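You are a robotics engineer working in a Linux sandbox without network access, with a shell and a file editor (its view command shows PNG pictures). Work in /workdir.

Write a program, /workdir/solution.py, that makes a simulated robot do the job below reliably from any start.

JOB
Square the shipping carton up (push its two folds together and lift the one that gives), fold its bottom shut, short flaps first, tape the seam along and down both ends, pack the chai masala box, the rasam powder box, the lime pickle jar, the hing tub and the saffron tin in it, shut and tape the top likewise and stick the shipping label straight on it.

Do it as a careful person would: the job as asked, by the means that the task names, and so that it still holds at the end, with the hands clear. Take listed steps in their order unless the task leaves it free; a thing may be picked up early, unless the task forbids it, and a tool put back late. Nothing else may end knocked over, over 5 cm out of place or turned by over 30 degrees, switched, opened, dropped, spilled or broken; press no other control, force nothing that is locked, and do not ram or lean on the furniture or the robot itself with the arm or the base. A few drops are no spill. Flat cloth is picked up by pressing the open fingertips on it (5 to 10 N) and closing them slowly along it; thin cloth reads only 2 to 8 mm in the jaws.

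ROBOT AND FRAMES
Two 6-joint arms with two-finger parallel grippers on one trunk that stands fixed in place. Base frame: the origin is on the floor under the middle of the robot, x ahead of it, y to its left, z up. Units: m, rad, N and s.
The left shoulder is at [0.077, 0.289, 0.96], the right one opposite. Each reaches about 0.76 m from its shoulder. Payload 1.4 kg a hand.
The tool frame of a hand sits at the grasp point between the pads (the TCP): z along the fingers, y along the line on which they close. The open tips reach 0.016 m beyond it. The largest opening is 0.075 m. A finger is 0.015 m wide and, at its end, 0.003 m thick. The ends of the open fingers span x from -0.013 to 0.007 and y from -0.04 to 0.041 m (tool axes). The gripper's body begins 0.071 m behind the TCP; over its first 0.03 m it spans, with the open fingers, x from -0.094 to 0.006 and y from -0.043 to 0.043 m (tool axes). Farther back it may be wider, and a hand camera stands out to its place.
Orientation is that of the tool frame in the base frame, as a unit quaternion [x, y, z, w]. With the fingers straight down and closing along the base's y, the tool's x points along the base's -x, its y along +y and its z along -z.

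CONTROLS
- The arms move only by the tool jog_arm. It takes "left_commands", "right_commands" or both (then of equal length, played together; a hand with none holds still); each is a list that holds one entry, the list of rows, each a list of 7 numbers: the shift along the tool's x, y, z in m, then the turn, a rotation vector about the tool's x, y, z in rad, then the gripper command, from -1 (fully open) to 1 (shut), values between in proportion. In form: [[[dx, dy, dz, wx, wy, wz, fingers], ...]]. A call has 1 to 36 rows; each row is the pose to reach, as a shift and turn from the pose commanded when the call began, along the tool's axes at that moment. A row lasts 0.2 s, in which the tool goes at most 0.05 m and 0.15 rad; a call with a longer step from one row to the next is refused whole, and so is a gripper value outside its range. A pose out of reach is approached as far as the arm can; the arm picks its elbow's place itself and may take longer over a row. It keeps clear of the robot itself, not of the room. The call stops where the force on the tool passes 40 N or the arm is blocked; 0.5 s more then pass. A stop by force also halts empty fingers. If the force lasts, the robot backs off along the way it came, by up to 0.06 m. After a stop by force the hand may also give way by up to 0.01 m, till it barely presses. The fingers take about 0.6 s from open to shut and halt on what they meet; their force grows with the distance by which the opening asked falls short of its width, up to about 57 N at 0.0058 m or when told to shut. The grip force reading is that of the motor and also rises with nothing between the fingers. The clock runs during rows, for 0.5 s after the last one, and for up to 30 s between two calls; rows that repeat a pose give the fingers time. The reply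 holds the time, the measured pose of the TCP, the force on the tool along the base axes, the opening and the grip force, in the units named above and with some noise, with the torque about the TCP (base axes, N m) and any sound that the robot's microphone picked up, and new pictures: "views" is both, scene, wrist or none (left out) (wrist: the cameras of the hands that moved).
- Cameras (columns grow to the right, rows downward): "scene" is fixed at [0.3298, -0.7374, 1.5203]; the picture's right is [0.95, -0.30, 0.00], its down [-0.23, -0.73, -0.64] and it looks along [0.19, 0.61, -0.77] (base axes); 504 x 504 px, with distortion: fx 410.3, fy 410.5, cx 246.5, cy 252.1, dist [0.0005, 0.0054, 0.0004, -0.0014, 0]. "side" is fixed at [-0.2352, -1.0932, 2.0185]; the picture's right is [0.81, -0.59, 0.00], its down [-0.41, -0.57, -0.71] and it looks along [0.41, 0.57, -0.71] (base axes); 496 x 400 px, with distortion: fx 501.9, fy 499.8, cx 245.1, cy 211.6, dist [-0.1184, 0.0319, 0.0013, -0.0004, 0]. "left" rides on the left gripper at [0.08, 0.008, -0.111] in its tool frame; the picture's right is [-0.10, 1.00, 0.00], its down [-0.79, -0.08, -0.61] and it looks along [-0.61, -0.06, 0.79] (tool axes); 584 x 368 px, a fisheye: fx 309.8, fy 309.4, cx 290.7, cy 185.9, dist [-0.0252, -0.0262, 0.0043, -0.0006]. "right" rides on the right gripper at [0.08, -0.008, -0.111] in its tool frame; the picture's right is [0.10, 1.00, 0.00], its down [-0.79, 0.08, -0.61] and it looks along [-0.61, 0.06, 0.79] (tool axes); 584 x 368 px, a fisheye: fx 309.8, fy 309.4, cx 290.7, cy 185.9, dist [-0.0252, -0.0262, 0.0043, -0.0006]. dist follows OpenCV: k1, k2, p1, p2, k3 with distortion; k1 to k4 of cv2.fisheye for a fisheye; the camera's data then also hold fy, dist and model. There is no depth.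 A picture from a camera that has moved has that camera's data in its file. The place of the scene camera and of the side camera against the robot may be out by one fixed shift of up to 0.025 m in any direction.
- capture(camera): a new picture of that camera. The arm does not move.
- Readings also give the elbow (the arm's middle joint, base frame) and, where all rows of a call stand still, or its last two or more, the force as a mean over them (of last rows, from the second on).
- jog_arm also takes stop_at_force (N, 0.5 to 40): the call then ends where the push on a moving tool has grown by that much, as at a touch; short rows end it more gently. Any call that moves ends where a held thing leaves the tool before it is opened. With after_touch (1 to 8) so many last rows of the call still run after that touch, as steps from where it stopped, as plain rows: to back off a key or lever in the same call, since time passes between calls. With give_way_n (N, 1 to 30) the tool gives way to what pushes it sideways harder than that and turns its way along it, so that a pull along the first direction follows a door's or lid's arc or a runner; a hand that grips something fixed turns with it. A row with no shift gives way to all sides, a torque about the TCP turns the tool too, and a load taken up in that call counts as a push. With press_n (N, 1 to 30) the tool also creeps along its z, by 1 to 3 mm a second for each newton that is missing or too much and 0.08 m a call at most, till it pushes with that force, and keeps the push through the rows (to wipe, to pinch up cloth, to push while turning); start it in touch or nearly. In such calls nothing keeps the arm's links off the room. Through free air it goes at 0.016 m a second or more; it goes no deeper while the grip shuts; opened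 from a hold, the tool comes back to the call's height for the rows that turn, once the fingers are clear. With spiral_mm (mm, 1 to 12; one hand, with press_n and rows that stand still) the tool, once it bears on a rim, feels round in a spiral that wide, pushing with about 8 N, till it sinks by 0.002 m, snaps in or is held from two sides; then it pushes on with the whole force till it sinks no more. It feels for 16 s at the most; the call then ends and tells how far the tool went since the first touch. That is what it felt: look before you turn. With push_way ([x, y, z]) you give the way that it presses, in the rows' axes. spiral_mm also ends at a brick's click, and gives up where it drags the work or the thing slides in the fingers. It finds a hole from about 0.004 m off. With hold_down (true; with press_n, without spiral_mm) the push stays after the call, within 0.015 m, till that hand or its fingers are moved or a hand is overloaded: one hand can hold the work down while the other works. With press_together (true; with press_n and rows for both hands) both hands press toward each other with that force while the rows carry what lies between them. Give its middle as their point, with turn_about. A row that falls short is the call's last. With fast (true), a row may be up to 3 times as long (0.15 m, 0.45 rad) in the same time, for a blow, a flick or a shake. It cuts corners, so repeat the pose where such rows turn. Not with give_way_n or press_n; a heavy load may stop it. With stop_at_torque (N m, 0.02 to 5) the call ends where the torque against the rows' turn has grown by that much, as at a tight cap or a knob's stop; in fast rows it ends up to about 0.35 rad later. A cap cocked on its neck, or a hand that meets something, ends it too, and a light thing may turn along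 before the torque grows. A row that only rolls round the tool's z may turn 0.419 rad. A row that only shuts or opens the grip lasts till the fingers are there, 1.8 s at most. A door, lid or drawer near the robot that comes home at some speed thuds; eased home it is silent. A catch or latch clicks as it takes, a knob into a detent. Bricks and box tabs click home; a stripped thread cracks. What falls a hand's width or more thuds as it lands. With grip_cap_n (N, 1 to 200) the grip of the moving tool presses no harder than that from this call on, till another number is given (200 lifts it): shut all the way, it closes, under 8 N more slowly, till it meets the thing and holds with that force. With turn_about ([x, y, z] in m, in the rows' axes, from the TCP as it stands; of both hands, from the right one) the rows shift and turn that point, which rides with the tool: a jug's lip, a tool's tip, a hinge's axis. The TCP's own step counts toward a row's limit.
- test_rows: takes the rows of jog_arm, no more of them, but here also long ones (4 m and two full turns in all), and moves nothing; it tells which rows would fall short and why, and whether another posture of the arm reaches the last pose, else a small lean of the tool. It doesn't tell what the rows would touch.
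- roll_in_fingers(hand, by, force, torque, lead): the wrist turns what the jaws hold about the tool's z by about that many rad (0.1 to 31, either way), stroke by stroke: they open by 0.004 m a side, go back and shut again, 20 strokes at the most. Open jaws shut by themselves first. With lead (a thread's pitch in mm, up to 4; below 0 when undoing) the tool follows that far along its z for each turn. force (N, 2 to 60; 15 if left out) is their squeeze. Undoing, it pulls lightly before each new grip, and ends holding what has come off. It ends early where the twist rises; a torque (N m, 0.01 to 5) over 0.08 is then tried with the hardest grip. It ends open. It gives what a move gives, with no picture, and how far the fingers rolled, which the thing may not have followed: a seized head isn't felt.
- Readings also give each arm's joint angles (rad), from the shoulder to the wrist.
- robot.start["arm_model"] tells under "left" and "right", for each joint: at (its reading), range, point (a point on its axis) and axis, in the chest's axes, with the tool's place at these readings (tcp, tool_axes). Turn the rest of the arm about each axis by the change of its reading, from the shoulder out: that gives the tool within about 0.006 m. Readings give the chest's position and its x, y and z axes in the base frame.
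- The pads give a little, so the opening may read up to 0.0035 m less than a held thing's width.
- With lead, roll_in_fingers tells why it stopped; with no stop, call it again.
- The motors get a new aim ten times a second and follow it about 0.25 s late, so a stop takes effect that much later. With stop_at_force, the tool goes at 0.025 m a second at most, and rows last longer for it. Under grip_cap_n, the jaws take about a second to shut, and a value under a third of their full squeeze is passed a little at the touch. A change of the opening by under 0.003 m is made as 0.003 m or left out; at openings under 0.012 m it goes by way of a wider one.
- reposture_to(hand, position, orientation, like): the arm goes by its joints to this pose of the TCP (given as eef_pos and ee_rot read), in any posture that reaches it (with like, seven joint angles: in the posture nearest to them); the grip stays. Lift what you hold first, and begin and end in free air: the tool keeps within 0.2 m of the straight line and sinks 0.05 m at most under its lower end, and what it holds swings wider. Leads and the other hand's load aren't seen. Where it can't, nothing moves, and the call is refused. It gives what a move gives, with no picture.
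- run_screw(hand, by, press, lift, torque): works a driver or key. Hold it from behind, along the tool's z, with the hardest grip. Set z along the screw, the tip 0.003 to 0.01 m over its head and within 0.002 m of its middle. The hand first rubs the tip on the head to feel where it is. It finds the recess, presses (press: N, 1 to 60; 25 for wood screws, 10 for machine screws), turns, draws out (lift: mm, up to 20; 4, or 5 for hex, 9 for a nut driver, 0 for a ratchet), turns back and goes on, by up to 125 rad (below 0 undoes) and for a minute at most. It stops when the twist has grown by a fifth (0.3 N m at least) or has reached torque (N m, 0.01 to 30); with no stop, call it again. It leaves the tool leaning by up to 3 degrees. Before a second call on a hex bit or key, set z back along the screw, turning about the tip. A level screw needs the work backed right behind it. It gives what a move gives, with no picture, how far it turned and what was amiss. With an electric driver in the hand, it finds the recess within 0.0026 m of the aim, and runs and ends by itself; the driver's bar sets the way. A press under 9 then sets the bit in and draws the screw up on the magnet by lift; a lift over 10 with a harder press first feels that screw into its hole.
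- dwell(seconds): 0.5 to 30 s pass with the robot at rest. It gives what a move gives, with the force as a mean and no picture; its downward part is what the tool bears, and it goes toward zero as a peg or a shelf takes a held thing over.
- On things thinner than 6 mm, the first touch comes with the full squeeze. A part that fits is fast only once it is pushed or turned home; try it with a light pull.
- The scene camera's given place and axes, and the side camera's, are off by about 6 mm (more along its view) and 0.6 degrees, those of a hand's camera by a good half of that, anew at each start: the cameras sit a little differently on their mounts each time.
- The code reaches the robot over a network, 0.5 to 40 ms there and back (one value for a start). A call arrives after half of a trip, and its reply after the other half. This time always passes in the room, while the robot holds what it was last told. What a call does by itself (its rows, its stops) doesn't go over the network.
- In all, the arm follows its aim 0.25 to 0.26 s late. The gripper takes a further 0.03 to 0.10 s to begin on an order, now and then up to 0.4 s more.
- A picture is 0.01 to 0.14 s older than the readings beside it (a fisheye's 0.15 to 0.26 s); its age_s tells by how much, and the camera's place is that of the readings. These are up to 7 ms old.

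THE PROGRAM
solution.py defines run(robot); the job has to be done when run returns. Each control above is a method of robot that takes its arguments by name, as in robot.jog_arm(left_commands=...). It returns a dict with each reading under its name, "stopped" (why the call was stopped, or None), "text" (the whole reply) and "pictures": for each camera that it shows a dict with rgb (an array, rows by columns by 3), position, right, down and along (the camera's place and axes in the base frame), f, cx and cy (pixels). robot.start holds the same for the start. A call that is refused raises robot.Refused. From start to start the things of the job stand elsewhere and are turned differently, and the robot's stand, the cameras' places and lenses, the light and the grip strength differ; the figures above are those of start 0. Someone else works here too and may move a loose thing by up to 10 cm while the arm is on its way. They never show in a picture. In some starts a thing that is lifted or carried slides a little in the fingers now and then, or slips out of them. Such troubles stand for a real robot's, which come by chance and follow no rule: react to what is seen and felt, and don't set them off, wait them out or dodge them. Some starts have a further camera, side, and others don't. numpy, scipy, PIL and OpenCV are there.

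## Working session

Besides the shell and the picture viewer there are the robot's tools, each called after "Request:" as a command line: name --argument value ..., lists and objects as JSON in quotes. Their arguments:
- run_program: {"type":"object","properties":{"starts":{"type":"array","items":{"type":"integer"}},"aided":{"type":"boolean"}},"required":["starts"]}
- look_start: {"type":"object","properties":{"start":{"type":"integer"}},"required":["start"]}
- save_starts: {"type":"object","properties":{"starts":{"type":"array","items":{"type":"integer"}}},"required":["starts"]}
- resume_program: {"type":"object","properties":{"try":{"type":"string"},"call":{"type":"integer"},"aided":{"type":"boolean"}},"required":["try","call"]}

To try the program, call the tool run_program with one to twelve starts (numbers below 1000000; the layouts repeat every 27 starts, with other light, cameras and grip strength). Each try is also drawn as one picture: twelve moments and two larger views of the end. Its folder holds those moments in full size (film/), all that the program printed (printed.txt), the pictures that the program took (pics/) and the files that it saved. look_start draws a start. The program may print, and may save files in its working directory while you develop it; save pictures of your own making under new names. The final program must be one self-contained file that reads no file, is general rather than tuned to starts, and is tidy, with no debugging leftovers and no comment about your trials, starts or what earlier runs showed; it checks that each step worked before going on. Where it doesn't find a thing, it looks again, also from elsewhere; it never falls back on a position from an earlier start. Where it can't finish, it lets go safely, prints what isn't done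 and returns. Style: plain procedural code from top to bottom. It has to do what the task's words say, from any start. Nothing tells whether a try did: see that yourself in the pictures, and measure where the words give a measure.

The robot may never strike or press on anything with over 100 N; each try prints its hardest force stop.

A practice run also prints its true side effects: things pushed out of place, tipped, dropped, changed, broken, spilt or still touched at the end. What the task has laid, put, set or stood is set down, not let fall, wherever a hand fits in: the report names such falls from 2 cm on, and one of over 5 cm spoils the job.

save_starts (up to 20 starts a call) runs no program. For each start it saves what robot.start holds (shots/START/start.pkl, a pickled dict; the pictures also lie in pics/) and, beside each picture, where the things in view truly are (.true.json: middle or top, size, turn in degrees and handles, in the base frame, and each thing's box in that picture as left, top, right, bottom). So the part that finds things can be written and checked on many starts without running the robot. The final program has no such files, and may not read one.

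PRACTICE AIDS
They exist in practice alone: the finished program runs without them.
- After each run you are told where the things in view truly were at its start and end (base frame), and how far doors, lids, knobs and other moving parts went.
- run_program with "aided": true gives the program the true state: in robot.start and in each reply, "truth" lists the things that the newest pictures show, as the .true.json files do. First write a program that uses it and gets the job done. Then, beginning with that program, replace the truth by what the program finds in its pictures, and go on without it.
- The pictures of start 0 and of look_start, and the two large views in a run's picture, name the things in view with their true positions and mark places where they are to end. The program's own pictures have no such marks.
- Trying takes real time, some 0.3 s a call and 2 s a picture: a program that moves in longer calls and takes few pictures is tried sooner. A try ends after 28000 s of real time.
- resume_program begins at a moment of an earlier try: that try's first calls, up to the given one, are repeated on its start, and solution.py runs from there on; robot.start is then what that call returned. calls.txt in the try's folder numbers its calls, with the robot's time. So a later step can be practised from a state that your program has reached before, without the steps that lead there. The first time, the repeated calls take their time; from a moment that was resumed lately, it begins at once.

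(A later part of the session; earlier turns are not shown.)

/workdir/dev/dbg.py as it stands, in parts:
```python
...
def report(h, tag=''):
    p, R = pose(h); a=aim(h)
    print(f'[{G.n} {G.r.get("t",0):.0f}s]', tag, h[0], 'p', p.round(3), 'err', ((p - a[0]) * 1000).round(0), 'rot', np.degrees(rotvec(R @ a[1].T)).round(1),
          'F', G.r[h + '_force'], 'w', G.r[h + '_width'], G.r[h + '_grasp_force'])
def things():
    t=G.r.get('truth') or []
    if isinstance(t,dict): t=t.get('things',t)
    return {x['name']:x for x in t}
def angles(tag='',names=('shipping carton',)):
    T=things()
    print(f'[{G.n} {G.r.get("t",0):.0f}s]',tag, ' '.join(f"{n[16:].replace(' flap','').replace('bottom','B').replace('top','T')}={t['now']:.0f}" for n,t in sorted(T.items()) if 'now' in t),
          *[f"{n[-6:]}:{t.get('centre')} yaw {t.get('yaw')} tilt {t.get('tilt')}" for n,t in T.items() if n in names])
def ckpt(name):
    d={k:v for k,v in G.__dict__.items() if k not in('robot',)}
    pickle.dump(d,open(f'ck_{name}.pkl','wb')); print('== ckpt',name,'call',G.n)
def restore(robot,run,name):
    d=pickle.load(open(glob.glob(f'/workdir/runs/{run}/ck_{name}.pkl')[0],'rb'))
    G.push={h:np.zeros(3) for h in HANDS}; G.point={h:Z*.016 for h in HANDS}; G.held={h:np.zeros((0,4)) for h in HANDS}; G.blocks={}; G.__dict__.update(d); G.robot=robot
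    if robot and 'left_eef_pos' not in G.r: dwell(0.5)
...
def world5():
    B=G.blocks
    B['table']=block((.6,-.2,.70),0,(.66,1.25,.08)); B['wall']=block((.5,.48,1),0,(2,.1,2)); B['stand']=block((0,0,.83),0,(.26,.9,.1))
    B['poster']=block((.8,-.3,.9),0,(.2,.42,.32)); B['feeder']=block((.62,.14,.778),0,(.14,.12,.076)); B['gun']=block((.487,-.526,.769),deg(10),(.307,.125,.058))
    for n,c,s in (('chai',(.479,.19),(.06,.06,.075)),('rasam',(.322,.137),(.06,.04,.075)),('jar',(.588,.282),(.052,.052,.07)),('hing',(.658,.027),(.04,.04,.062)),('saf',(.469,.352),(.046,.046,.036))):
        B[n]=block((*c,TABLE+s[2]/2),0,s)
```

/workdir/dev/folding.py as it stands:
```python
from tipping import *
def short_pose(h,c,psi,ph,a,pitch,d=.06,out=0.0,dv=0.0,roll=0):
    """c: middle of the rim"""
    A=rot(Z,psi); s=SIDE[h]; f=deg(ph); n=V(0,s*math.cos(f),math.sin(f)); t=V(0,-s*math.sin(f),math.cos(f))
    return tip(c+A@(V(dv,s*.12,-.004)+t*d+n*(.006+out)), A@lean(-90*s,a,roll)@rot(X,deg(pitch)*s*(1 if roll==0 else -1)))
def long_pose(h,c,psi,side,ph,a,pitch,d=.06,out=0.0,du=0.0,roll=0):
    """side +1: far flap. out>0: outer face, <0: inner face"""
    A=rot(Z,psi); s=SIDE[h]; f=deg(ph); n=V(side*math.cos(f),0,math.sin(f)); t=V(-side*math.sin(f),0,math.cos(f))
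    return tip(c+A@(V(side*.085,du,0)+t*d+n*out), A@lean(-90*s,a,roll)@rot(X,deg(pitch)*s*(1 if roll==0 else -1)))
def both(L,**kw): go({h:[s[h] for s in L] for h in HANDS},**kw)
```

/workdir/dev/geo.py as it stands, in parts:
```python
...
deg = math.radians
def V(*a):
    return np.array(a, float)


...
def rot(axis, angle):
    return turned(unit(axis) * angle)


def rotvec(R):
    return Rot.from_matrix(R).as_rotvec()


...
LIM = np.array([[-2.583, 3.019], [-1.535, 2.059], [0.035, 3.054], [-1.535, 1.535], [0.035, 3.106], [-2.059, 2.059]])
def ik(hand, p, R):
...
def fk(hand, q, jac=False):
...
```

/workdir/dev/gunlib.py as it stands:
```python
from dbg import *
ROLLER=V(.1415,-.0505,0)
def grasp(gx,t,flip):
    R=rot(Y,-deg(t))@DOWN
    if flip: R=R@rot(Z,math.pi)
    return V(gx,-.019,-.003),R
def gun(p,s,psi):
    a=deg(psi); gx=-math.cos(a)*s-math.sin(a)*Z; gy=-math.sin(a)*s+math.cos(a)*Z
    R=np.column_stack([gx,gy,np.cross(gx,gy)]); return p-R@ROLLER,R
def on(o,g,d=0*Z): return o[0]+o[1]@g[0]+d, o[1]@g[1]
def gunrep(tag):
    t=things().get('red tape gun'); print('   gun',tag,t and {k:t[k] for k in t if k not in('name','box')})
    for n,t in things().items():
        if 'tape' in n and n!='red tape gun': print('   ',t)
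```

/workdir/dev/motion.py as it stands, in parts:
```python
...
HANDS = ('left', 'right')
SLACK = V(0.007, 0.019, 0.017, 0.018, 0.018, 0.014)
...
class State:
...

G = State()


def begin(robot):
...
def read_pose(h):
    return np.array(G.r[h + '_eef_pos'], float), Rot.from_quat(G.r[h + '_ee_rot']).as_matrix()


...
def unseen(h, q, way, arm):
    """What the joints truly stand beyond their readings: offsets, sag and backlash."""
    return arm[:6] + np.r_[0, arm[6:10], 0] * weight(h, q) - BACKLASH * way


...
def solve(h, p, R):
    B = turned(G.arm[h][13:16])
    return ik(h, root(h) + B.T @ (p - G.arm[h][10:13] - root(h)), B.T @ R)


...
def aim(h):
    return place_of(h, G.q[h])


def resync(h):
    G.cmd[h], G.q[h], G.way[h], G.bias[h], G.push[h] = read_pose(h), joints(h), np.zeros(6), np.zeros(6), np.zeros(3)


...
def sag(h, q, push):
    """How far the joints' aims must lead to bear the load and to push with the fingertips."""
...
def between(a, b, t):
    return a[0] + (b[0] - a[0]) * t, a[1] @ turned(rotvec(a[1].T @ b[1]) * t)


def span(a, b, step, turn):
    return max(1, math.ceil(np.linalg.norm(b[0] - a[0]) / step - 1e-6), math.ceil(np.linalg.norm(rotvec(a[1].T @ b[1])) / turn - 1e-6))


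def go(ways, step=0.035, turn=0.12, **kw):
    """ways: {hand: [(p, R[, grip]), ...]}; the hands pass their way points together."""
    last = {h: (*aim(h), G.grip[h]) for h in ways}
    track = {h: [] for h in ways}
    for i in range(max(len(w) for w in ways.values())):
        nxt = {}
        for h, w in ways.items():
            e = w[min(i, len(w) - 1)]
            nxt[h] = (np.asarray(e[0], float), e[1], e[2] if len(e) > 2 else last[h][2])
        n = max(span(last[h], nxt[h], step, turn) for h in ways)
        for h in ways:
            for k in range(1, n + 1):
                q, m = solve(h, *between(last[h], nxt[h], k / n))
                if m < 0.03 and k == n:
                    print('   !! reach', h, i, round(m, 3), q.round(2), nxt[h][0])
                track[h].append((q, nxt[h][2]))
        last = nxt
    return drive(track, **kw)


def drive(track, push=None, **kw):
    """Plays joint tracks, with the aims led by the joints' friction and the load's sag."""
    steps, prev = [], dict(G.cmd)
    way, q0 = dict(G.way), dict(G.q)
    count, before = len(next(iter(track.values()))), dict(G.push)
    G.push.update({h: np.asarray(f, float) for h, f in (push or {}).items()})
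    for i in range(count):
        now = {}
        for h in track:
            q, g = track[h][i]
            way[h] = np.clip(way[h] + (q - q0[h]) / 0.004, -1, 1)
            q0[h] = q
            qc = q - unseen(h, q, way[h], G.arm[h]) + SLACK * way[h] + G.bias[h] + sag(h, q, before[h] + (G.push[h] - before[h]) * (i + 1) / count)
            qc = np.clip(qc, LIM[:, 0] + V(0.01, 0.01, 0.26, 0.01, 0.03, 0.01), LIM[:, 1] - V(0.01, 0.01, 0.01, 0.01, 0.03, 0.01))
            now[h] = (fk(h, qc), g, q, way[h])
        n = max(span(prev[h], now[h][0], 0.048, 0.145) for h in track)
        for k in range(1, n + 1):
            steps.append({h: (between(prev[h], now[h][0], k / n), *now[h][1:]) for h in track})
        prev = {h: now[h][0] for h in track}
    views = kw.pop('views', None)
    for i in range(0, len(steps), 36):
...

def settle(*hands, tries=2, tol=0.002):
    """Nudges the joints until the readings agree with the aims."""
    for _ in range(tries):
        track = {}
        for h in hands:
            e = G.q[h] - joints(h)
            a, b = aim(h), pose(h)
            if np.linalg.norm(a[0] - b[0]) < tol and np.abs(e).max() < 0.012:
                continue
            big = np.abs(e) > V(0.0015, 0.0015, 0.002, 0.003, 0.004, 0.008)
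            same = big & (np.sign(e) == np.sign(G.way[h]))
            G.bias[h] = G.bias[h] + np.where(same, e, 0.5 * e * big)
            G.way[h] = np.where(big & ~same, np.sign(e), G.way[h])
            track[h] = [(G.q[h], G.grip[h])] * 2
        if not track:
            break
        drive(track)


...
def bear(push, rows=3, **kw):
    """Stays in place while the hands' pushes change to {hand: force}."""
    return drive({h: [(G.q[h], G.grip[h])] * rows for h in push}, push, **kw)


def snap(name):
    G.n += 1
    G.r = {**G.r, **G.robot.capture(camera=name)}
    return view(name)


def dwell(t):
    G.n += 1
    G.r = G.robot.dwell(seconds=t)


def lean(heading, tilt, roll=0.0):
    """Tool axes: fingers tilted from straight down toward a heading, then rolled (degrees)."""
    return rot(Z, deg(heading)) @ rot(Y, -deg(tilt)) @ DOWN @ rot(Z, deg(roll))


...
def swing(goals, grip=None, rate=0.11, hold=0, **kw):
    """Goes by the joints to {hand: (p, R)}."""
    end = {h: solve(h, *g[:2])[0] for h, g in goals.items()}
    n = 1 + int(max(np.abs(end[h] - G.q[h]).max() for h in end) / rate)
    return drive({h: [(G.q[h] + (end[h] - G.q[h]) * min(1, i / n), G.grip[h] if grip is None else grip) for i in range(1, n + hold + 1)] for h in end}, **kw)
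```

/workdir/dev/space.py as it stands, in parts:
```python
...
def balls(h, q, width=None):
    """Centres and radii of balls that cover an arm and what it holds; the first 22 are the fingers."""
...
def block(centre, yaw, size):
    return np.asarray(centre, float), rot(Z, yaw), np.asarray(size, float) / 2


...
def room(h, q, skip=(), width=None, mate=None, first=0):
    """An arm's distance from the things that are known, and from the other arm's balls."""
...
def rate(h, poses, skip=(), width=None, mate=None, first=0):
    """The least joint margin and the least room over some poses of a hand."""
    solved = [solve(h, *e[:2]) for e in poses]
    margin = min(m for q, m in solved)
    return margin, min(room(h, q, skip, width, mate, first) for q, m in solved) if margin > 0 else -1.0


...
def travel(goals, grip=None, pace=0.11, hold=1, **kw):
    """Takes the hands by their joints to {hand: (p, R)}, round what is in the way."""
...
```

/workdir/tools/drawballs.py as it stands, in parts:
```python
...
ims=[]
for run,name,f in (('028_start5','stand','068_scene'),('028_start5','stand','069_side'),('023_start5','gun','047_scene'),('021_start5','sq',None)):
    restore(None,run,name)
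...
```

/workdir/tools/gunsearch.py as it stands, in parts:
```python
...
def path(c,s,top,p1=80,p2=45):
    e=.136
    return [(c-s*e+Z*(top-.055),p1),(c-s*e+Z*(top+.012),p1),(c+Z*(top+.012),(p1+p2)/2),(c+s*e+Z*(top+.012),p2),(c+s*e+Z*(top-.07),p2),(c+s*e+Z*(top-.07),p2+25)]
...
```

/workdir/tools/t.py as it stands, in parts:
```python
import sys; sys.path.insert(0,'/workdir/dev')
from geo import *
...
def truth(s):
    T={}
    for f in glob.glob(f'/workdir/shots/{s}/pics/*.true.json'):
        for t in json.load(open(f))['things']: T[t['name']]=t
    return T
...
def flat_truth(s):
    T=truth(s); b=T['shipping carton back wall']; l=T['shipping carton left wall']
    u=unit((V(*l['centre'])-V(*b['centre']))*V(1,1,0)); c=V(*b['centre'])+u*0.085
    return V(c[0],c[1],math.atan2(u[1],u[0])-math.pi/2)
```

View /workdir/runs/029_start5/film.png

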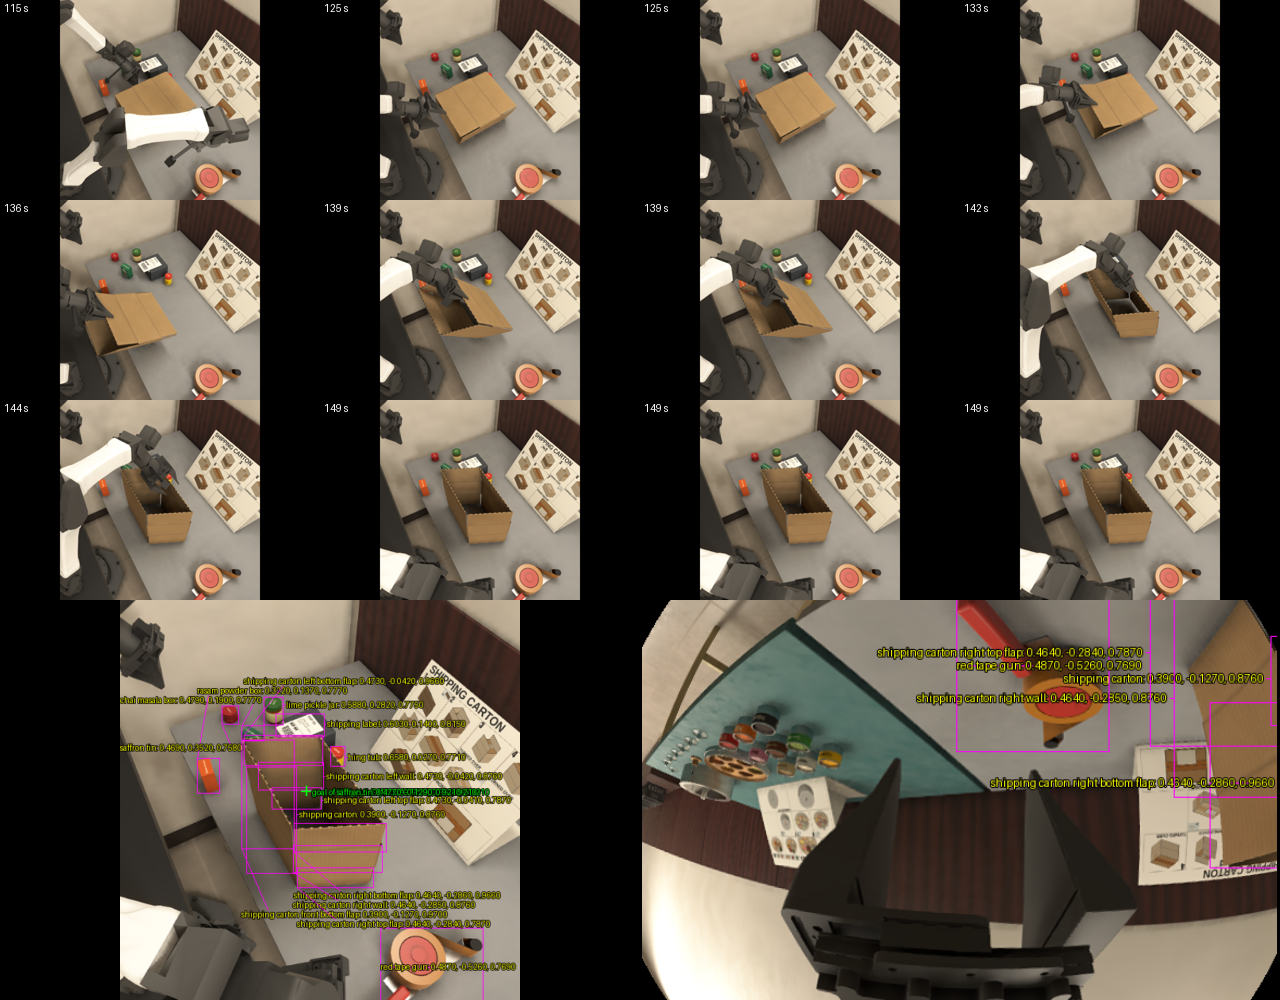

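```bash
cd /workdir; python3 - <<'E'
import sys; sys.path.insert(0,'tools')
from t import *
for s in range(27):
    T=truth(s); f=flat_truth(s)
    l=T.get('shipping label'); 
    g=[(n[:4],*np.round(T[n]['centre'][:2],2)) for n in T if n in('chai masala box','rasam powder box','lime pickle jar','hing tub','saffron tin')]
    print(s,'flat %.2f %.2f %4.0f'%(f[0],f[1],math.degrees(f[2])),'lab',l and (l['centre'][:2],l['yaw']),' '.join('%s %.2f,%.2f'%x for x in sorted(g)))
E
```

```text
0 flat 0.53 -0.24    0 lab ([0.653, 0.09], -90.0) chai 0.56,0.28 hing 0.45,0.17 lime 0.53,0.02 rasa 0.38,0.16 saff 0.57,0.16
1 flat 0.54 -0.26   -2 lab ([0.598, 0.054], -99.0) chai 0.36,-0.05 hing 0.43,0.07 lime 0.51,0.03 rasa 0.43,0.23 saff 0.46,0.15
2 flat 0.52 -0.20    4 lab ([0.686, 0.109], -65.0) chai 0.43,0.08 hing 0.41,0.17 lime 0.55,0.10 rasa 0.42,0.26 saff 0.60,0.26
3 flat 0.44 -0.26   -9 lab ([0.573, 0.09], -110.0) chai 0.33,0.05 hing 0.52,0.26 lime 0.36,0.15 rasa 0.36,0.28 saff 0.45,0.04
4 flat 0.49 -0.17  -13 lab ([0.591, 0.217], -65.0) chai 0.36,0.27 hing 0.32,0.18 lime 0.37,0.03 rasa 0.45,0.16 saff 0.50,0.40
5 flat 0.48 -0.19    0 lab ([0.603, 0.14], -90.0) chai 0.48,0.19 hing 0.66,0.03 lime 0.59,0.28 rasa 0.33,0.11 saff 0.47,0.35
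6 flat 0.50 -0.22   19 lab ([0.678, 0.136], -88.0) chai 0.54,0.25 hing 0.40,0.21 lime 0.72,-0.01 rasa 0.42,0.09 saff 0.64,0.26
7 flat 0.44 -0.29   -2 lab ([0.627, 0.043], -64.0) chai 0.36,0.02 hing 0.39,0.25 lime 0.42,0.09 rasa 0.56,0.20 saff 0.40,0.17
8 flat 0.45 -0.20   21 lab ([0.585, 0.163], -117.0) chai 0.42,0.13 hing 0.45,0.23 lime 0.40,0.35 rasa 0.32,0.21 saff 0.49,0.32
9 flat 0.46 -0.29    9 lab ([0.623, 0.09], -62.0) chai 0.42,0.18 hing 0.44,0.09 lime 0.45,0.01 rasa 0.48,0.27 saff 0.37,0.25
10 flat 0.45 -0.27   -8 lab ([0.525, 0.056], -78.0) chai 0.31,-0.04 hing 0.34,0.14 lime 0.37,0.05 rasa 0.37,0.30 saff 0.60,0.19
11 flat 0.44 -0.25  -13 lab ([0.568, 0.049], -69.0) chai 0.30,0.03 hing 0.31,0.13 lime 0.43,0.18 rasa 0.47,0.04 saff 0.63,0.20
12 flat 0.51 -0.08   85 lab ([0.655, 0.145], -75.0) chai 0.40,0.29 hing 0.34,0.12 lime 0.43,0.17 rasa 0.49,0.31 saff 0.60,0.32
13 flat 0.54 -0.13 -260 lab ([0.642, 0.146], -82.0) chai 0.44,0.31 hing 0.42,0.39 lime 0.40,0.07 rasa 0.52,0.06 saff 0.57,0.36
14 flat 0.53 -0.21   21 lab ([0.693, 0.138], -110.0) chai 0.51,0.14 hing 0.59,0.34 lime 0.41,0.30 rasa 0.49,0.22 saff 0.52,0.30
15 flat 0.51 -0.19   -6 lab ([0.708, 0.064], -83.0) chai 0.48,0.18 hing 0.58,0.13 lime 0.40,0.28 rasa 0.47,0.10 saff 0.63,0.29
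16 flat 0.39 -0.22   -4 lab ([0.553, 0.09], -90.0) chai 0.55,0.21 hing 0.36,0.19 lime 0.27,0.07 rasa 0.29,0.25 saff 0.41,0.12
17 flat 0.48 -0.24   23 lab ([0.658, 0.091], -110.0) chai 0.36,0.12 hing 0.45,0.10 lime 0.37,0.04 rasa 0.53,0.30 saff 0.48,0.19
18 flat 0.53 -0.24    0 lab ([0.653, 0.09], -90.0) chai 0.39,0.25 hing 0.58,0.17 lime 0.47,0.00 rasa 0.39,0.02 saff 0.40,0.17
19 flat 0.49 -0.21    5 lab ([0.702, 0.078], -54.0) chai 0.45,0.14 hing 0.60,0.08 lime 0.43,0.05 rasa 0.45,0.27 saff 0.55,0.23
20 flat 0.47 -0.23    9 lab ([0.572, 0.15], -79.0) chai 0.29,0.21 hing 0.30,0.11 lime 0.46,0.16 rasa 0.42,0.07 saff 0.66,0.02
21 flat 0.49 -0.22   -0 lab ([0.651, 0.138], -93.0) chai 0.42,0.24 hing 0.35,0.08 lime 0.46,0.07 rasa 0.53,0.17 saff 0.57,0.36
22 flat 0.51 -0.23  -24 lab ([0.671, 0.101], -112.0) chai 0.41,0.26 hing 0.51,0.16 lime 0.47,0.08 rasa 0.39,0.11 saff 0.59,0.26
23 flat 0.52 -0.23  -32 lab ([0.627, 0.053], -91.0) chai 0.46,0.25 hing 0.51,0.14 lime 0.43,0.05 rasa 0.43,0.15 saff 0.36,-0.07
24 flat 0.40 -0.23   -1 lab ([0.489, 0.167], -86.0) chai 0.34,0.24 hing 0.51,0.02 lime 0.35,0.32 rasa 0.54,0.35 saff 0.38,0.10
25 flat 0.52 -0.26   11 lab ([0.702, -0.019], -71.0) chai 0.46,0.05 hing 0.54,0.02 lime 0.51,0.19 rasa 0.40,0.17 saff 0.44,0.28
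26 flat 0.54 -0.23   14 lab ([0.679, 0.086], -109.0) chai 0.43,0.14 hing 0.52,0.03 lime 0.48,0.30 rasa 0.56,0.30 saff 0.63,0.29
```

```bash
cd /workdir; cat > dev/tipping.py <<'E'
from gunlib import *
SIDE={'left':1.0,'right':-1.0}
def clamp_pose(h,c,A,th,o,gap=0.0,a=40,dl=10):
    B=A@rot(Y,deg(th)); s=SIDE[h]
    return tip(c+B@o+A@V(0,s*(.124+gap),0), B@rot(Y,deg(dl-90))@lean(-90*s,a,180))
def tip_over(c,psi,far,low,o,goal,gpsi,F=8):
    A=rot(Z,psi); u=A@Y
    at=lambda c,A,th,gap=0.0,up=0: {h:clamp_pose(h,c+Z*up,A,th,o,gap) for h in HANDS}
    def run(S,**kw): go({h:[s[h] for s in S] for h in HANDS},**kw)
    swing(at(c,A,0,.06,.04),grip=-0.6)
    run([at(c,A,0,.02)]); settle(*HANDS)
    run([at(c,A,0,0)],step=.008); bear({h:-SIDE[h]*F*u for h in HANDS},rows=5,views='scene'); angles('clamped')
    for h in HANDS: report(h)
    S=[]
    for th in (0,15,30,45,60,75,90):
        k=th/90; B=rot(Z,psi+(gpsi-psi)*k)
        p=c+(V(*goal,0)-c)*k; p[2]=TABLE+far*math.sin(deg(th))+low*math.cos(deg(th))+.02
        S.append(at(p,B,th))
    u=B@Y
    run(S[:4],step=.02,turn=.09,views='scene'); angles('45')
    run(S[4:],step=.02,turn=.09,push={h:-SIDE[h]*F*u for h in HANDS},views='scene'); angles('90')
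    for h in HANDS: report(h)
    p[2]-=.024
    run([at(p,B,90)]*2,step=.008,views='scene'); angles('down')
    bear({h:0*u for h in HANDS},rows=4)
    run([at(p,B,90,.03),at(p,B,90,.06,.08)],step=.02,views='scene'); angles('free')
def flap_way(pivot,psi,back,high,goal,gpsi,tau0,tau1,tau2,yaw,roll):
    """pivot: middle of the far lower edge; the upper flap's hinge lies back and high from it."""
    def at(p,ps,th,tau,bend=None,dz=0,off=0,g=1.0):
        A=rot(Z,ps); H=p+A@rot(Y,deg(th))@V(-back,0,high)+Z*dz
        B=A@rot(Y,deg(90-tau)); R=B@rot(Z,deg(yaw))@lean(0,90,roll)
        F=A@rot(Y,deg(90-tau if bend is None else bend))
        return tip(H-F@X*.085+(B@V(.028,0,off) if g>.65 or off else B@X*.014+F@X*.014),R,g)
    a=at(pivot,psi,0,tau0,0,0,.012,-1.0)
    reach=[(a[0]-rot(Z,psi)@X*.06,a[1],-1.0),a]
    pinch=[at(pivot,psi,0,tau0,(90-tau0)*.6,0,.01,.2),at(pivot,psi,0,tau0,None,0,0,.7),at(pivot,psi,0,tau0)]
    drag=[at(pivot+(goal-pivot)*k,psi+(gpsi-psi)*k,th,tau0+(tau1-tau0)*k,None,-.004*k) for k,th in ((.1,4),(.3,12),(.5,21),(.75,32),(1,42))]
    over=[at(goal,gpsi,th,tau1+(tau2-tau1)*(th-42)/48,th+2,-.008,0,g) for th,g in ((48,.6),(55,.4),(62,.2),(70,0),(80,-.2),(88,-.4))]
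    return reach,pinch,drag,over
def raise_by_flap(h,*a):
    reach,pinch,drag,over=flap_way(*a)
    print('margins',[round(rate(h,w,G.blocks.keys()-{'table'})[0],2) for w in (reach,pinch,drag,over)])
    travel({h:reach[0]},grip=-1.0); go({h:reach[1:]},step=.02)
    go({h:pinch+pinch[-1:]*2},step=.008,views='scene'); report(h,'pinch'); angles('pinch')
    go({h:drag},step=.015,views='scene'); report(h); angles('42')
    go({h:over[:3]},step=.012,views='scene'); report(h); angles('62')
    go({h:over[3:]},step=.012,views='scene'); report(h); angles('88')
    go({h:[(aim(h)[0]+Z*.025-X*.01,aim(h)[1],-.8),(aim(h)[0]+Z*.05-X*.03,aim(h)[1],-.8)]},step=.015,views='scene'); angles('free')
E
cat > solution.py <<'E'
import sys; sys.path.insert(0, '/workdir/dev')
from folding import *
def tube():
    snap('side'); T=things(); snap('scene'); T.update(things())
    l,r=(V(*T[f'shipping carton {n} wall']['centre']) for n in HANDS); c=(l+r)/2+Z*.051
    return c, math.atan2((l-r)[1],(l-r)[0])-math.pi/2
def run(robot):
    restore(robot,'021_start5','sq'); world5()
    G.blocks['carton']=block((.476,-.126,.825),deg(2),(.272,.3,.17))
    travel({'left': (V(0.3, 0.2, 1.05), lean(-20, 35))})
    raise_by_flap('right',V(.609,-.147,.745),deg(2),.183,.16,V(.365,-.2,.74),0,55,45,32,-10,-90)
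    c,psi=tube(); print(c,psi); ckpt('stand')
    G.blocks['carton']=block(c-Z*.051,psi,(.17,.31,.272))
    sp=lambda ph,d,o:{'left':long_pose('left',c,psi,-1,ph,45,-12,d,-o),'right':long_pose('right',c,psi,1,ph,35,-25,d,-o)}
    travel(sp(0,.12,.035),grip=1.0)
    both([sp(0,.06,.035)],step=.015); settle(*HANDS)
    both([sp(0,.06,.005),sp(-15,.06,.005),sp(-35,.06,.005)],step=.012,views='scene'); angles('spread')
    for h in HANDS: report(h)
    both([sp(0,.06,.025),sp(0,.12,.025)],step=.015,views='scene'); angles('free')
    c,psi=tube(); print(c,psi); ckpt('spread')
E
cat > tools/s1.py <<'E'
import sys; sys.path.insert(0,'/workdir/dev')
from folding import *
restore(None,'021_start5','sq'); world5()
for w in flap_way(V(.609,-.147,.745),deg(2),.183,.16,V(.365,-.2,.74),0,55,45,32,-10,-90):
    print([round(solve('right',*e[:2])[1],2) for e in w], w[-1][0])
c=V(.44,-.163,.927); psi=0
sp=lambda ph,d,o:{'left':long_pose('left',c,psi,-1,ph,45,-12,d,-o),'right':long_pose('right',c,psi,1,ph,35,-25,d,-o)}
for s in (sp(0,.12,.035),sp(0,.06,.035),sp(-35,.06,.005)):
    print([round(solve(h,*s[h][:2])[1],2) for h in HANDS], room('left',solve('left',*s['left'][:2])[0],G.blocks.keys()-{'table'},0,balls('right',solve('right',*s['right'][:2])[0],0)))
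E
python3 tools/s1.py
```

```text
[np.float64(0.53), np.float64(0.59)] [ 0.358  -0.153   0.9078]
[np.float64(0.65), np.float64(0.68), np.float64(0.68)] [ 0.3665 -0.1527  0.9467]
[np.float64(0.7), np.float64(0.72), np.float64(0.74), np.float64(0.66), np.float64(0.52)] [ 0.2846 -0.1972  1.0288]
[np.float64(0.61), np.float64(0.66), np.float64(0.7), np.float64(0.72), np.float64(0.73), np.float64(0.72)] [ 0.5176 -0.1972  0.993 ]
[0.47, np.float64(0.64)] -0.004407514301610217
[0.86, np.float64(0.88)] -0.00440752044326756
[np.float64(1.03), np.float64(0.82)] 0.07927282031284041
```

```bash
cd /workdir; cat > tools/s1.py <<'E'
import sys; sys.path.insert(0,'/workdir/dev')
from folding import *
restore(None,'021_start5','sq'); world5()
c=V(.44,-.163,.927); psi=0
for al,pl,ar,pr in ((45,-12,35,-25),(50,-20,45,-20),(55,-15,50,-20),(55,-10,55,-15),(60,-10,55,-20)):
  sp=lambda ph,d,o:{'left':long_pose('left',c,psi,-1,ph,al,pl,d,-o),'right':long_pose('right',c,psi,1,ph,ar,pr,d,-o)}
  print(al,pl,ar,pr)
  for s in (sp(0,.12,.028),sp(0,.06,.028),sp(-35,.06,.005)):
    print('   ',[float(round(solve(h,*s[h][:2])[1],2)) for h in HANDS], room('left',solve('left',*s['left'][:2])[0],G.blocks.keys(),0,balls('right',solve('right',*s['right'][:2])[0],0)))
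E
python3 tools/s1.py
```

```text
45 -12 35 -25
    [0.53, 0.63] 0.0074730669491480245
    [0.9, 0.88] 0.007473067600443126
    [1.03, 0.82] 0.07927282031284041
50 -20 45 -20
    [0.91, 0.6] 0.04115213730959588
    [1.17, 0.84] 0.04115212311261826
    [1.28, 0.78] 0.10619966768759187
55 -15 50 -20
    [0.99, 0.67] 0.047829799346027976
    [1.23, 0.78] 0.04782978690359277
    [1.32, 0.77] 0.11804491760400498
55 -10 55 -15
    [0.91, 0.55] 0.05752356745260208
    [1.13, 0.64] 0.05752354890052297
    [1.21, 0.64] 0.12261073532462632
60 -10 55 -20
    [1.06, 0.69] 0.05613318738447633
    [1.08, 0.69] 0.056133164567585644
    [1.17, 0.68] 0.13073760667138495
```

```bash
cd /workdir; sed -i 's/-1,ph,45,-12,d,-o)/-1,ph,52,-15,d,-o)/; s/1,ph,35,-25,d,-o)/1,ph,50,-20,d,-o)/; s/\.035)/.028)/g' solution.py; grep -n "sp" solution.py
```

```text
14:    sp=lambda ph,d,o:{'left':long_pose('left',c,psi,-1,ph,52,-15,d,-o),'right':long_pose('right',c,psi,1,ph,50,-20,d,-o)}
15:    travel(sp(0,.12,.028),grip=1.0)
16:    both([sp(0,.06,.028)],step=.015); settle(*HANDS)
17:    both([sp(0,.06,.005),sp(-15,.06,.005),sp(-35,.06,.005)],step=.012,views='scene'); angles('spread')
19:    both([sp(0,.06,.025),sp(0,.12,.025)],step=.015,views='scene'); angles('free')
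20:    c,psi=tube(); print(c,psi); ckpt('spread')
```

Request:
resume_program --try "021_start5" --call 37 --aided true

```text
start 5: the program ran to its end; ended at 159 s after 19 calls; force stops 0; side effects: none; picture: runs/032_start5/film.png
truly, at the start (base frame, m): shipping carton middle [0.478, -0.105, 0.742], turned -90.0 degrees; chai masala box middle [0.479, 0.19, 0.777], turned -68.0 degrees; shipping carton inside top [0.433, -0.105, 0.828], turned -90.0 degrees; rasam powder box middle [0.333, 0.112, 0.777], turned 81.0 degrees; lime pickle jar middle [0.588, 0.282, 0.775], turned -138.0 degrees; hing tub middle [0.658, 0.027, 0.771], turned -71.0 degrees; saffron tin middle [0.469, 0.352, 0.758], turned 96.0 degrees; shipping label middle [0.603, 0.14, 0.815], turned -90.0 degrees; shipping carton left bottom flap middle [0.388, -0.07, 0.749], turned to 0.0 degrees (shut 90.0, open 0.0); shipping carton front bottom flap middle [0.384, -0.105, 0.742], turned to 0.0 degrees (shut 90.0, open 0.0); shipping carton left wall middle [0.478, -0.07, 0.749], turned to 2.0 degrees (shut 90.0, open 0.0); shipping carton back bottom flap middle [0.384, -0.275, 0.752], turned to 0.0 degrees (shut 90.0, open 0.0); shipping carton right bottom flap middle [0.388, -0.31, 0.745], turned to -0.0 degrees (shut 90.0, open 0.0); shipping carton back wall middle [0.478, -0.275, 0.752], turned to 178.0 degrees (shut 90.0, open 0.0); label feeder middle [0.629, 0.14, 0.777], turned -90.0 degrees; shipping carton left top flap middle [0.568, -0.07, 0.749], turned to 0.0 degrees (shut 90.0, open 0.0)
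truly, at the end (base frame, m): shipping carton middle [0.438, -0.145, 0.876], turned -96.0 degrees; chai masala box middle [0.479, 0.19, 0.777], turned -68.0 degrees; shipping carton inside top [0.524, -0.154, 0.921], turned -96.0 degrees; lime pickle jar middle [0.588, 0.282, 0.775], turned -138.0 degrees; hing tub middle [0.658, 0.027, 0.771], turned -71.0 degrees; saffron tin middle [0.469, 0.352, 0.758], turned 96.0 degrees; shipping label middle [0.603, 0.14, 0.815], turned -90.0 degrees; shipping carton front bottom flap middle [0.438, -0.145, 0.97], turned to -0.1 degrees (shut 90.0, open 0.0); shipping carton back bottom flap middle [0.61, -0.196, 0.97], turned to -8.3 degrees (shut 90.0, open 0.0); shipping carton right bottom flap middle [0.508, -0.291, 0.966], turned to -0.0 degrees (shut 90.0, open 0.0); shipping carton left bottom flap middle [0.535, -0.049, 0.966], turned to 0.0 degrees (shut 90.0, open 0.0); shipping carton back wall middle [0.604, -0.195, 0.876], turned to 100.8 degrees (shut 90.0, open 0.0); shipping carton right wall middle [0.508, -0.291, 0.876], turned to 79.2 degrees (shut 90.0, open 0.0); shipping carton left wall middle [0.535, -0.049, 0.876], turned to 79.2 degrees (shut 90.0, open 0.0); shipping carton front top flap middle [0.438, -0.145, 0.783], turned to -0.1 degrees (shut 90.0, open 0.0); shipping carton right top flap middle [0.508, -0.291, 0.787], turned to 0.5 degrees (shut 90.0, open 0.0)
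truly, parts that move: shipping carton left bottom flap turns from 90 (shut) to 0 (open) degrees: 0 at the start, 0 to 0 on the way, 0 at the end; shipping carton front bottom flap turns from 90 (shut) to 0 (open) degrees: 0 at the start, -10.8 to 6.3 on the way, -0.1 at the end; shipping carton left wall turns from 90 (shut) to 0 (open) degrees: 2 at the start, 2 to 79.2 on the way, 79.2 at the end; shipping carton back bottom flap turns from 90 (shut) to 0 (open) degrees: 0 at the start, -20.6 to 0.1 on the way, -8.3 at the end; shipping carton right bottom flap turns from 90 (shut) to 0 (open) degrees: -0 at the start, -0 to -0 on the way, -0 at the end; shipping carton back wall turns from 90 (shut) to 0 (open) degrees: 178 at the start, 100.8 to 178 on the way, 100.8 at the end; shipping carton left top flap turns from 90 (shut) to 0 (open) degrees: 0 at the start, 0 to 0 on the way, 0 at the end; shipping carton front top flap turns from 90 (shut) to 0 (open) degrees: 0.3 at the start, -0.8 to 1.2 on the way, -0.1 at the end
margins [np.float64(0.53), np.float64(0.65), np.float64(0.52), np.float64(0.61)]
[41 133s] pinch r p [ 0.378 -0.15   0.957] err [12.  3. 10.] rot [ 1.2 -2.1 -1.1] F [0.1, 0.0, -1.7] w 0.0038 13.9
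[41 133s] pinch back B=-21 back T=0 back wall=113 front B=1 left B=0 left wall=67 right B=-0 right T=0 right wall=67 carton:[0.468, -0.087, 0.755] yaw -90.0 tilt 8
[42 136s]  r p [ 0.294 -0.194  1.028] err [ 9.  3. -1.] rot [ 0.9 -0.5 -0.6] F [1.0, -1.5, -3.3] w 0.0032 9.8
[42 136s] 42 back B=-11 back T=0 back wall=111 front B=1 left B=0 left wall=69 right B=-0 right wall=69 carton:[0.299, -0.135, 0.812] yaw -91.0 tilt 33
[43 139s]  r p [ 0.395 -0.196  1.032] err [ 7.  1. -2.] rot [-0.1 -0.2 -0.6] F [-4.4, -2.0, -2.6] w 0.0302 0.2
[43 139s] 62 back B=-8 back T=0 back wall=111 front B=1 left B=0 left wall=69 right B=-0 right wall=69 carton:[0.322, -0.136, 0.841] yaw -92.0 tilt 49
[44 142s]  r p [ 0.528 -0.199  1.   ] err [11. -2.  7.] rot [ 0.3 -1.8 -0.3] F [-5.9, -2.4, -1.9] w 0.0524 0.3
[44 142s] 88 back B=-6 back T=0 back wall=111 front B=1 left B=0 left wall=69 right B=-0 right T=0 right wall=69 carton:[0.388, -0.138, 0.874] yaw -92.0 tilt 80
[45 143s] free back B=-5 back wall=110 front B=1 front T=1 left B=0 left wall=70 right B=-0 right T=0 right wall=70 carton:[0.431, -0.139, 0.876] yaw -92.0 tilt 90
[ 0.5115 -0.1715  0.927 ] -0.04523660777916816
== ckpt stand call 47
[53 157s] spread back B=-14 back T=1 back wall=103 front B=-11 front T=-1 left B=0 left wall=77 right B=-0 right wall=77 carton:[0.435, -0.145, 0.876] yaw -94.0 tilt 90
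[53 157s]  l p [ 0.423 -0.163  1.018] err [30. -9. 30.] rot [-6.3 -5.3  2.6] F [5.2, -0.7, 8.5] w 0.0 45.2
[53 157s]  r p [ 0.609 -0.181  1.   ] err [-11.   6.  11.] rot [2.1 1.5 1.3] F [-11.1, 1.9, -2.6] w 0.0 43.4
[54 159s] free back B=-8 back wall=101 front B=-0 front T=-0 left B=0 left wall=79 right B=-0 right wall=79 carton:[0.438, -0.145, 0.876] yaw -96.0 tilt 90
[ 0.5215 -0.17    0.927 ] -0.11111073588203246
== ckpt spread call 56
```

```bash
cd /workdir; python3 - <<'E'
import re
s=open('dev/motion.py').read()
a=s.index('def go('); b=s.index('def settle(')
new='''def go(ways, step=0.035, turn=0.12, **kw):
    """ways: {hand: [(p, R[, grip[, push]]), ...]}; the hands pass their way points together."""
    last = {h: (*aim(h), G.grip[h], G.push[h]) for h in ways}
    track = {h: [] for h in ways}
    for i in range(max(len(w) for w in ways.values())):
        nxt = {}
        for h, w in ways.items():
            e = w[min(i, len(w) - 1)]
            nxt[h] = (*e, *last[h][len(e):])
        n = max(span(last[h], nxt[h], step, turn) for h in ways)
        for h in ways:
            for k in range(1, n + 1):
                q, m = solve(h, *between(last[h], nxt[h], k / n))
                if m < 0.03 and k == n:
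                    print('   !! reach', h, i, round(m, 3), q.round(2), nxt[h][0])
                track[h].append((q, nxt[h][2], last[h][3] + (nxt[h][3] - last[h][3]) * k / n))
        last = nxt
    return drive(track, **kw)


def drive(track, push=None, **kw):
    """Plays tracks of (joints, grip[, push]), with the aims led by the joints' friction and the sag under load."""
    steps, prev = [], dict(G.cmd)
    way, q0 = dict(G.way), dict(G.q)
    count = len(next(iter(track.values())))
    for i in range(count):
        now = {}
        for h in track:
            q, g, F = (*track[h][i], G.push[h])[:3]
            if push and h in push:
                F = G.push[h] + (push[h] - G.push[h]) * (i + 1) / count
            way[h] = np.clip(way[h] + (q - q0[h]) / 0.004, -1, 1)
            q0[h] = q
            qc = q - unseen(h, q, way[h], G.arm[h]) + SLACK * way[h] + G.bias[h] + sag(h, q, F)
            qc = np.clip(qc, LIM[:, 0] + V(0.01, 0.01, 0.26, 0.01, 0.03, 0.01), LIM[:, 1] - V(0.01, 0.01, 0.01, 0.01, 0.03, 0.01))
            now[h] = (fk(h, qc), g, q, way[h], F)
        n = max(span(prev[h], now[h][0], 0.048, 0.145) for h in track)
        for k in range(1, n + 1):
            steps.append({h: (between(prev[h], now[h][0], k / n), *now[h][1:]) for h in track})
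        prev = {h: now[h][0] for h in track}
    views = kw.pop('views', None)
    for i in range(0, len(steps), 36):
        part, args = steps[i:i + 36], {}
        for h in track:
            p0, R0 = G.cmd[h]
            args[h + '_commands'] = [[[*map(float, R0.T @ (s[h][0][0] - p0)), *map(float, rotvec(R0.T @ s[h][0][1])), float(s[h][1])] for s in part]]
        if views and i + 36 >= len(steps):
            args['views'] = views
        G.r = G.robot.jog_arm(**args, **kw)
        G.n += 1
        for h in track:
            G.cmd[h], G.grip[h], G.q[h], G.way[h], G.push[h] = part[-1][h]
            LOG.write(repr((G.n, h, G.q[h].tolist(), G.way[h].tolist(), ik(h, *G.cmd[h])[0].tolist(), ik(h, *read_pose(h))[0].tolist(), G.push[h].tolist(), bool(G.load[h]), G.r[h + '_force'])) + '\\n'); LOG.flush()  # dev
        if G.r['stopped'] or 'out of reach' in G.r['text']:
            print('   stopped:', G.r['stopped'], [l for l in G.r['text'].split('\\n') if 'out of reach' in l])
            if G.r['stopped']:
                for h in track:
                    resync(h)
                break
        known = ('stops so far', 't:', 'left_', 'right_', 'chest', 'left joints', 'right joints')
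        extra = [l for l in G.r['text'].split('\\n') if not l.startswith(known)]
        if extra:
            print('   note', G.n, extra)
    return G.r


'''
s=s[:a]+new+s[b:]
s=s.replace("G = State()\n","G = State()\nLOG = open('joints.log', 'a')  # dev\n")
open('dev/motion.py','w').write(s)
E
cat >> dev/folding.py <<'E'
def tube():
    snap('side'); T=things(); snap('scene'); T.update(things())
    l,r=(V(*T[f'shipping carton {n} wall']['centre']) for n in HANDS); c=(l+r)/2+Z*.051
    return c, math.atan2((l-r)[1],(l-r)[0])-math.pi/2
def short_push(h,c,psi,ph,M,d=.06,**k):
    s=SIDE[h]; f=deg(ph); n=rot(Z,psi)@V(0,s*math.cos(f),math.sin(f))
    return (*short_pose(h,c,psi,ph,d=d,**k),1.0,-n*M/d)
E
cat > solution.py <<'E'
import sys; sys.path.insert(0, '/workdir/dev')
from folding import *
def run(robot):
    restore(robot,'032_start5','spread')
    c=V(.5215,-.17,.927); psi=-.111
    at=lambda ph,M=.3,**k:{h:short_push(h,c,psi,ph,M,a=42,pitch=-22,dv=-.012*SIDE[h],**k) for h in HANDS}
    def run(L,tag,**kw):
        both(L,step=.01,views='scene',**kw); angles(tag)
        for h in HANDS: report(h)
    travel(at(0,0,out=.04),grip=1.0); both([at(0,0,out=.012)],step=.01); settle(*HANDS)
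    run([at(0,0),at(5,.15),at(15),at(30)],'30')
    run([at(45),at(60)],'60')
    run([at(75),at(90)],'90')
    run([at(90,0,out=.02),at(80,0,out=.06)],'free')
    run([at(60,0),at(90),at(105),at(120)],'120')
    run([at(105,.1),at(90,0),at(80,0,out=.06)],'free')
    run([at(60,0),at(90,.1),at(105),at(120),at(135,d=.055)],'135')
    run([at(105,.1),at(90,0),at(80,0,out=.06)],'free')
    dwell(5); snap('side'); angles('free')
    ckpt('short')
E
cat > tools/s1.py <<'E'
import sys; sys.path.insert(0,'/workdir/dev')
from folding import *
restore(None,'032_start5','spread')
c=V(.5215,-.17,.927); psi=-.111
at=lambda ph,M=.3,**k:{h:short_push(h,c,psi,ph,M,a=42,pitch=-22,dv=-.012*SIDE[h],**k) for h in HANDS}
for s in (at(0,0,out=.04),at(0),at(45),at(90),at(80,0,out=.06),at(135)):
    print('   ',[float(round(solve(h,*s[h][:2])[1],2)) for h in HANDS], room('left',solve('left',*s['left'][:2])[0],G.blocks.keys(),0,balls('right',solve('right',*s['right'][:2])[0],0)))
E
python3 tools/s1.py
```

```text
    [0.83, 0.58] 0.2912073394522838
    [0.78, 0.69] 0.21151836633165733
    [0.67, 0.84] 0.12388527139500523
    [0.75, 0.92] 0.08107008679959063
    [0.41, 0.75] 0.10528419112191498
    [0.95, 0.88] 0.10716855581695262
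```

Request:
resume_program --try "032_start5" --call 56 --aided true

```text
start 5: the program ran to its end; ended at 190 s after 14 calls; force stops 0; side effects: none; picture: runs/033_start5/film.png
truly, at the start (base frame, m): shipping carton middle [0.478, -0.105, 0.742], turned -90.0 degrees; chai masala box middle [0.479, 0.19, 0.777], turned -68.0 degrees; shipping carton inside top [0.433, -0.105, 0.828], turned -90.0 degrees; rasam powder box middle [0.333, 0.112, 0.777], turned 81.0 degrees; lime pickle jar middle [0.588, 0.282, 0.775], turned -138.0 degrees; hing tub middle [0.658, 0.027, 0.771], turned -71.0 degrees; saffron tin middle [0.469, 0.352, 0.758], turned 96.0 degrees; shipping label middle [0.603, 0.14, 0.815], turned -90.0 degrees; shipping carton left bottom flap middle [0.388, -0.07, 0.749], turned to 0.0 degrees (shut 90.0, open 0.0); shipping carton front bottom flap middle [0.384, -0.105, 0.742], turned to 0.0 degrees (shut 90.0, open 0.0); shipping carton left wall middle [0.478, -0.07, 0.749], turned to 2.0 degrees (shut 90.0, open 0.0); shipping carton back bottom flap middle [0.384, -0.275, 0.752], turned to 0.0 degrees (shut 90.0, open 0.0); shipping carton right bottom flap middle [0.388, -0.31, 0.745], turned to -0.0 degrees (shut 90.0, open 0.0); shipping carton back wall middle [0.478, -0.275, 0.752], turned to 178.0 degrees (shut 90.0, open 0.0); label feeder middle [0.629, 0.14, 0.777], turned -90.0 degrees; shipping carton left top flap middle [0.568, -0.07, 0.749], turned to 0.0 degrees (shut 90.0, open 0.0)
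truly, at the end (base frame, m): shipping carton middle [0.431, -0.095, 0.876], turned -100.0 degrees; chai masala box middle [0.479, 0.19, 0.777], turned -68.0 degrees; rasam powder box middle [0.322, 0.137, 0.777], turned 82.0 degrees; lime pickle jar middle [0.588, 0.282, 0.775], turned -138.0 degrees; hing tub middle [0.658, 0.027, 0.771], turned -71.0 degrees; saffron tin middle [0.469, 0.352, 0.758], turned 96.0 degrees; shipping label middle [0.603, 0.14, 0.815], turned -90.0 degrees; shipping carton right bottom flap middle [0.496, -0.214, 0.966], turned to 1.5 degrees (shut 90.0, open 0.0); shipping carton front bottom flap middle [0.43, -0.095, 0.97], turned to -1.4 degrees (shut 90.0, open 0.0); shipping carton back bottom flap middle [0.61, -0.097, 0.97], turned to -8.2 degrees (shut 90.0, open 0.0); shipping carton left bottom flap middle [0.538, 0.01, 0.964], turned to 20.0 degrees (shut 90.0, open 0.0); shipping carton right wall middle [0.497, -0.215, 0.876], turned to 99.9 degrees (shut 90.0, open 0.0); shipping carton back wall middle [0.604, -0.096, 0.876], turned to 80.1 degrees (shut 90.0, open 0.0); shipping carton left wall middle [0.538, 0.025, 0.876], turned to 99.9 degrees (shut 90.0, open 0.0); shipping carton front top flap middle [0.431, -0.095, 0.783], turned to -0.1 degrees (shut 90.0, open 0.0); shipping carton right top flap middle [0.496, -0.215, 0.787], turned to 0.5 degrees (shut 90.0, open 0.0)
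truly, parts that move: shipping carton left bottom flap turns from 90 (shut) to 0 (open) degrees: 0 at the start, -1.7 to 43.3 on the way, 20 at the end; shipping carton front bottom flap turns from 90 (shut) to 0 (open) degrees: 0 at the start, -10.8 to 6.3 on the way, -1.4 at the end; shipping carton left wall turns from 90 (shut) to 0 (open) degrees: 2 at the start, 2 to 101.2 on the way, 99.9 at the end; shipping carton back bottom flap turns from 90 (shut) to 0 (open) degrees: 0 at the start, -20.6 to 0.1 on the way, -8.2 at the end; shipping carton right bottom flap turns from 90 (shut) to 0 (open) degrees: -0 at the start, -0 to 8.4 on the way, 1.5 at the end; shipping carton back wall turns from 90 (shut) to 0 (open) degrees: 178 at the start, 78.8 to 178 on the way, 80.1 at the end; shipping carton left top flap turns from 90 (shut) to 0 (open) degrees: 0 at the start, 0 to 0 on the way, -0 at the end; shipping carton front top flap turns from 90 (shut) to 0 (open) degrees: 0.3 at the start, -0.8 to 1.2 on the way, -0.1 at the end
r p [ 0.505 -0.245  0.96 ] err [-13.   6. -10.] rot [0.7 3.6 0.4] F [0.6, -2.3, 2.7] w 0.0 43.5
[63 170s] 90 back B=-8 back wall=89 front B=1 left B=27 left wall=91 right B=8 right T=0 right wall=91 carton:[0.421, -0.067, 0.876] yaw -112.0 tilt 90
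[63 170s]  l p [ 0.512 -0.084  0.923] err [  0.  15. -17.] rot [4.2 1.6 1.3] F [1.9, 0.9, 8.8] w 0.0 44.9
[63 170s]  r p [ 0.504 -0.245  0.926] err [-15.  -5. -14.] rot [-0.4  4.6 -1.3] F [-1.8, -2.5, 5.1] w 0.0 43.3
[64 172s] free back B=-8 back T=1 back wall=83 front B=1 left B=10 left wall=97 right B=1 right wall=97 carton:[0.418, -0.085, 0.876] yaw -109.0 tilt 90
[64 172s]  l p [ 0.515 -0.088  0.995] err [  2.  -2. -14.] rot [ 0.7  1.3 -0.3] F [-6.9, 5.2, -3.0] w 0.0 45.0
[64 172s]  r p [ 0.518 -0.25   1.01 ] err [0. 2. 0.] rot [ 0.1 -0.2 -0.3] F [1.3, 1.4, -3.5] w 0.0 43.7
[65 175s] 120 back B=-8 back wall=79 front B=-2 left B=41 left wall=101 right B=1 right T=0 right wall=101 carton:[0.418, -0.082, 0.878] yaw -108.0 tilt 90
[65 175s]  l p [ 0.509 -0.08   0.891] err [ -3.  13. -18.] rot [3.7 2.8 1.7] F [2.9, -6.4, 7.6] w 0.0 45.4
[65 175s]  r p [ 0.499 -0.256  0.888] err [-20. -11. -21.] rot [-1.9  5.7 -2.5] F [0.4, 0.3, 2.2] w 0.0 43.4
[66 178s] free back B=-8 back wall=81 front B=-1 left B=18 left wall=99 right B=1 right T=0 right wall=99 carton:[0.423, -0.091, 0.876] yaw -104.0 tilt 90
[66 178s]  l p [ 0.514 -0.09   1.003] err [ 2. -3. -6.] rot [-0.1  0.6 -0.4] F [-7.5, 4.4, -3.8] w 0.0 45.5
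[66 178s]  r p [ 0.52  -0.251  1.01 ] err [1. 2. 0.] rot [-0.1 -0.2 -0.2] F [0.8, 1.3, -2.4] w 0.0 44.0
[67 182s] 135 back B=-8 back wall=79 front B=-3 front T=-0 left B=43 left wall=101 right T=0 right wall=101 carton:[0.426, -0.074, 0.885] yaw -103.0 tilt 89
[67 182s]  l p [ 0.513 -0.065  0.892] err [-0. 17. -8.] rot [3.  2.2 2.1] F [2.2, -5.5, 8.0] w 0.0 45.3
[67 182s]  r p [ 0.501 -0.273  0.882] err [-17. -16. -17.] rot [-2.7  4.5 -3.2] F [-0.2, 0.0, 1.6] w 0.0 43.8
[68 185s] free back B=-8 back wall=80 front B=-1 front T=-0 left B=20 left wall=100 right B=2 right wall=100 carton:[0.431, -0.095, 0.876] yaw -100.0 tilt 90
[68 185s]  l p [ 0.513 -0.088  0.988] err [  1.  -2. -21.] rot [ 1.   1.8 -0.4] F [-6.2, 3.5, -3.8] w 0.0 45.2
[68 185s]  r p [ 0.518 -0.25   1.007] err [-0.  3. -3.] rot [ 0.1 -0.2 -0.1] F [-0.7, 2.0, -3.4] w 0.0 43.6
[70 190s] free back B=-8 back wall=80 front B=-1 front T=-0 left B=20 left wall=100 right B=2 right wall=100 carton:[0.431, -0.095, 0.876] yaw -100.0 tilt 90
== ckpt short call 70
```

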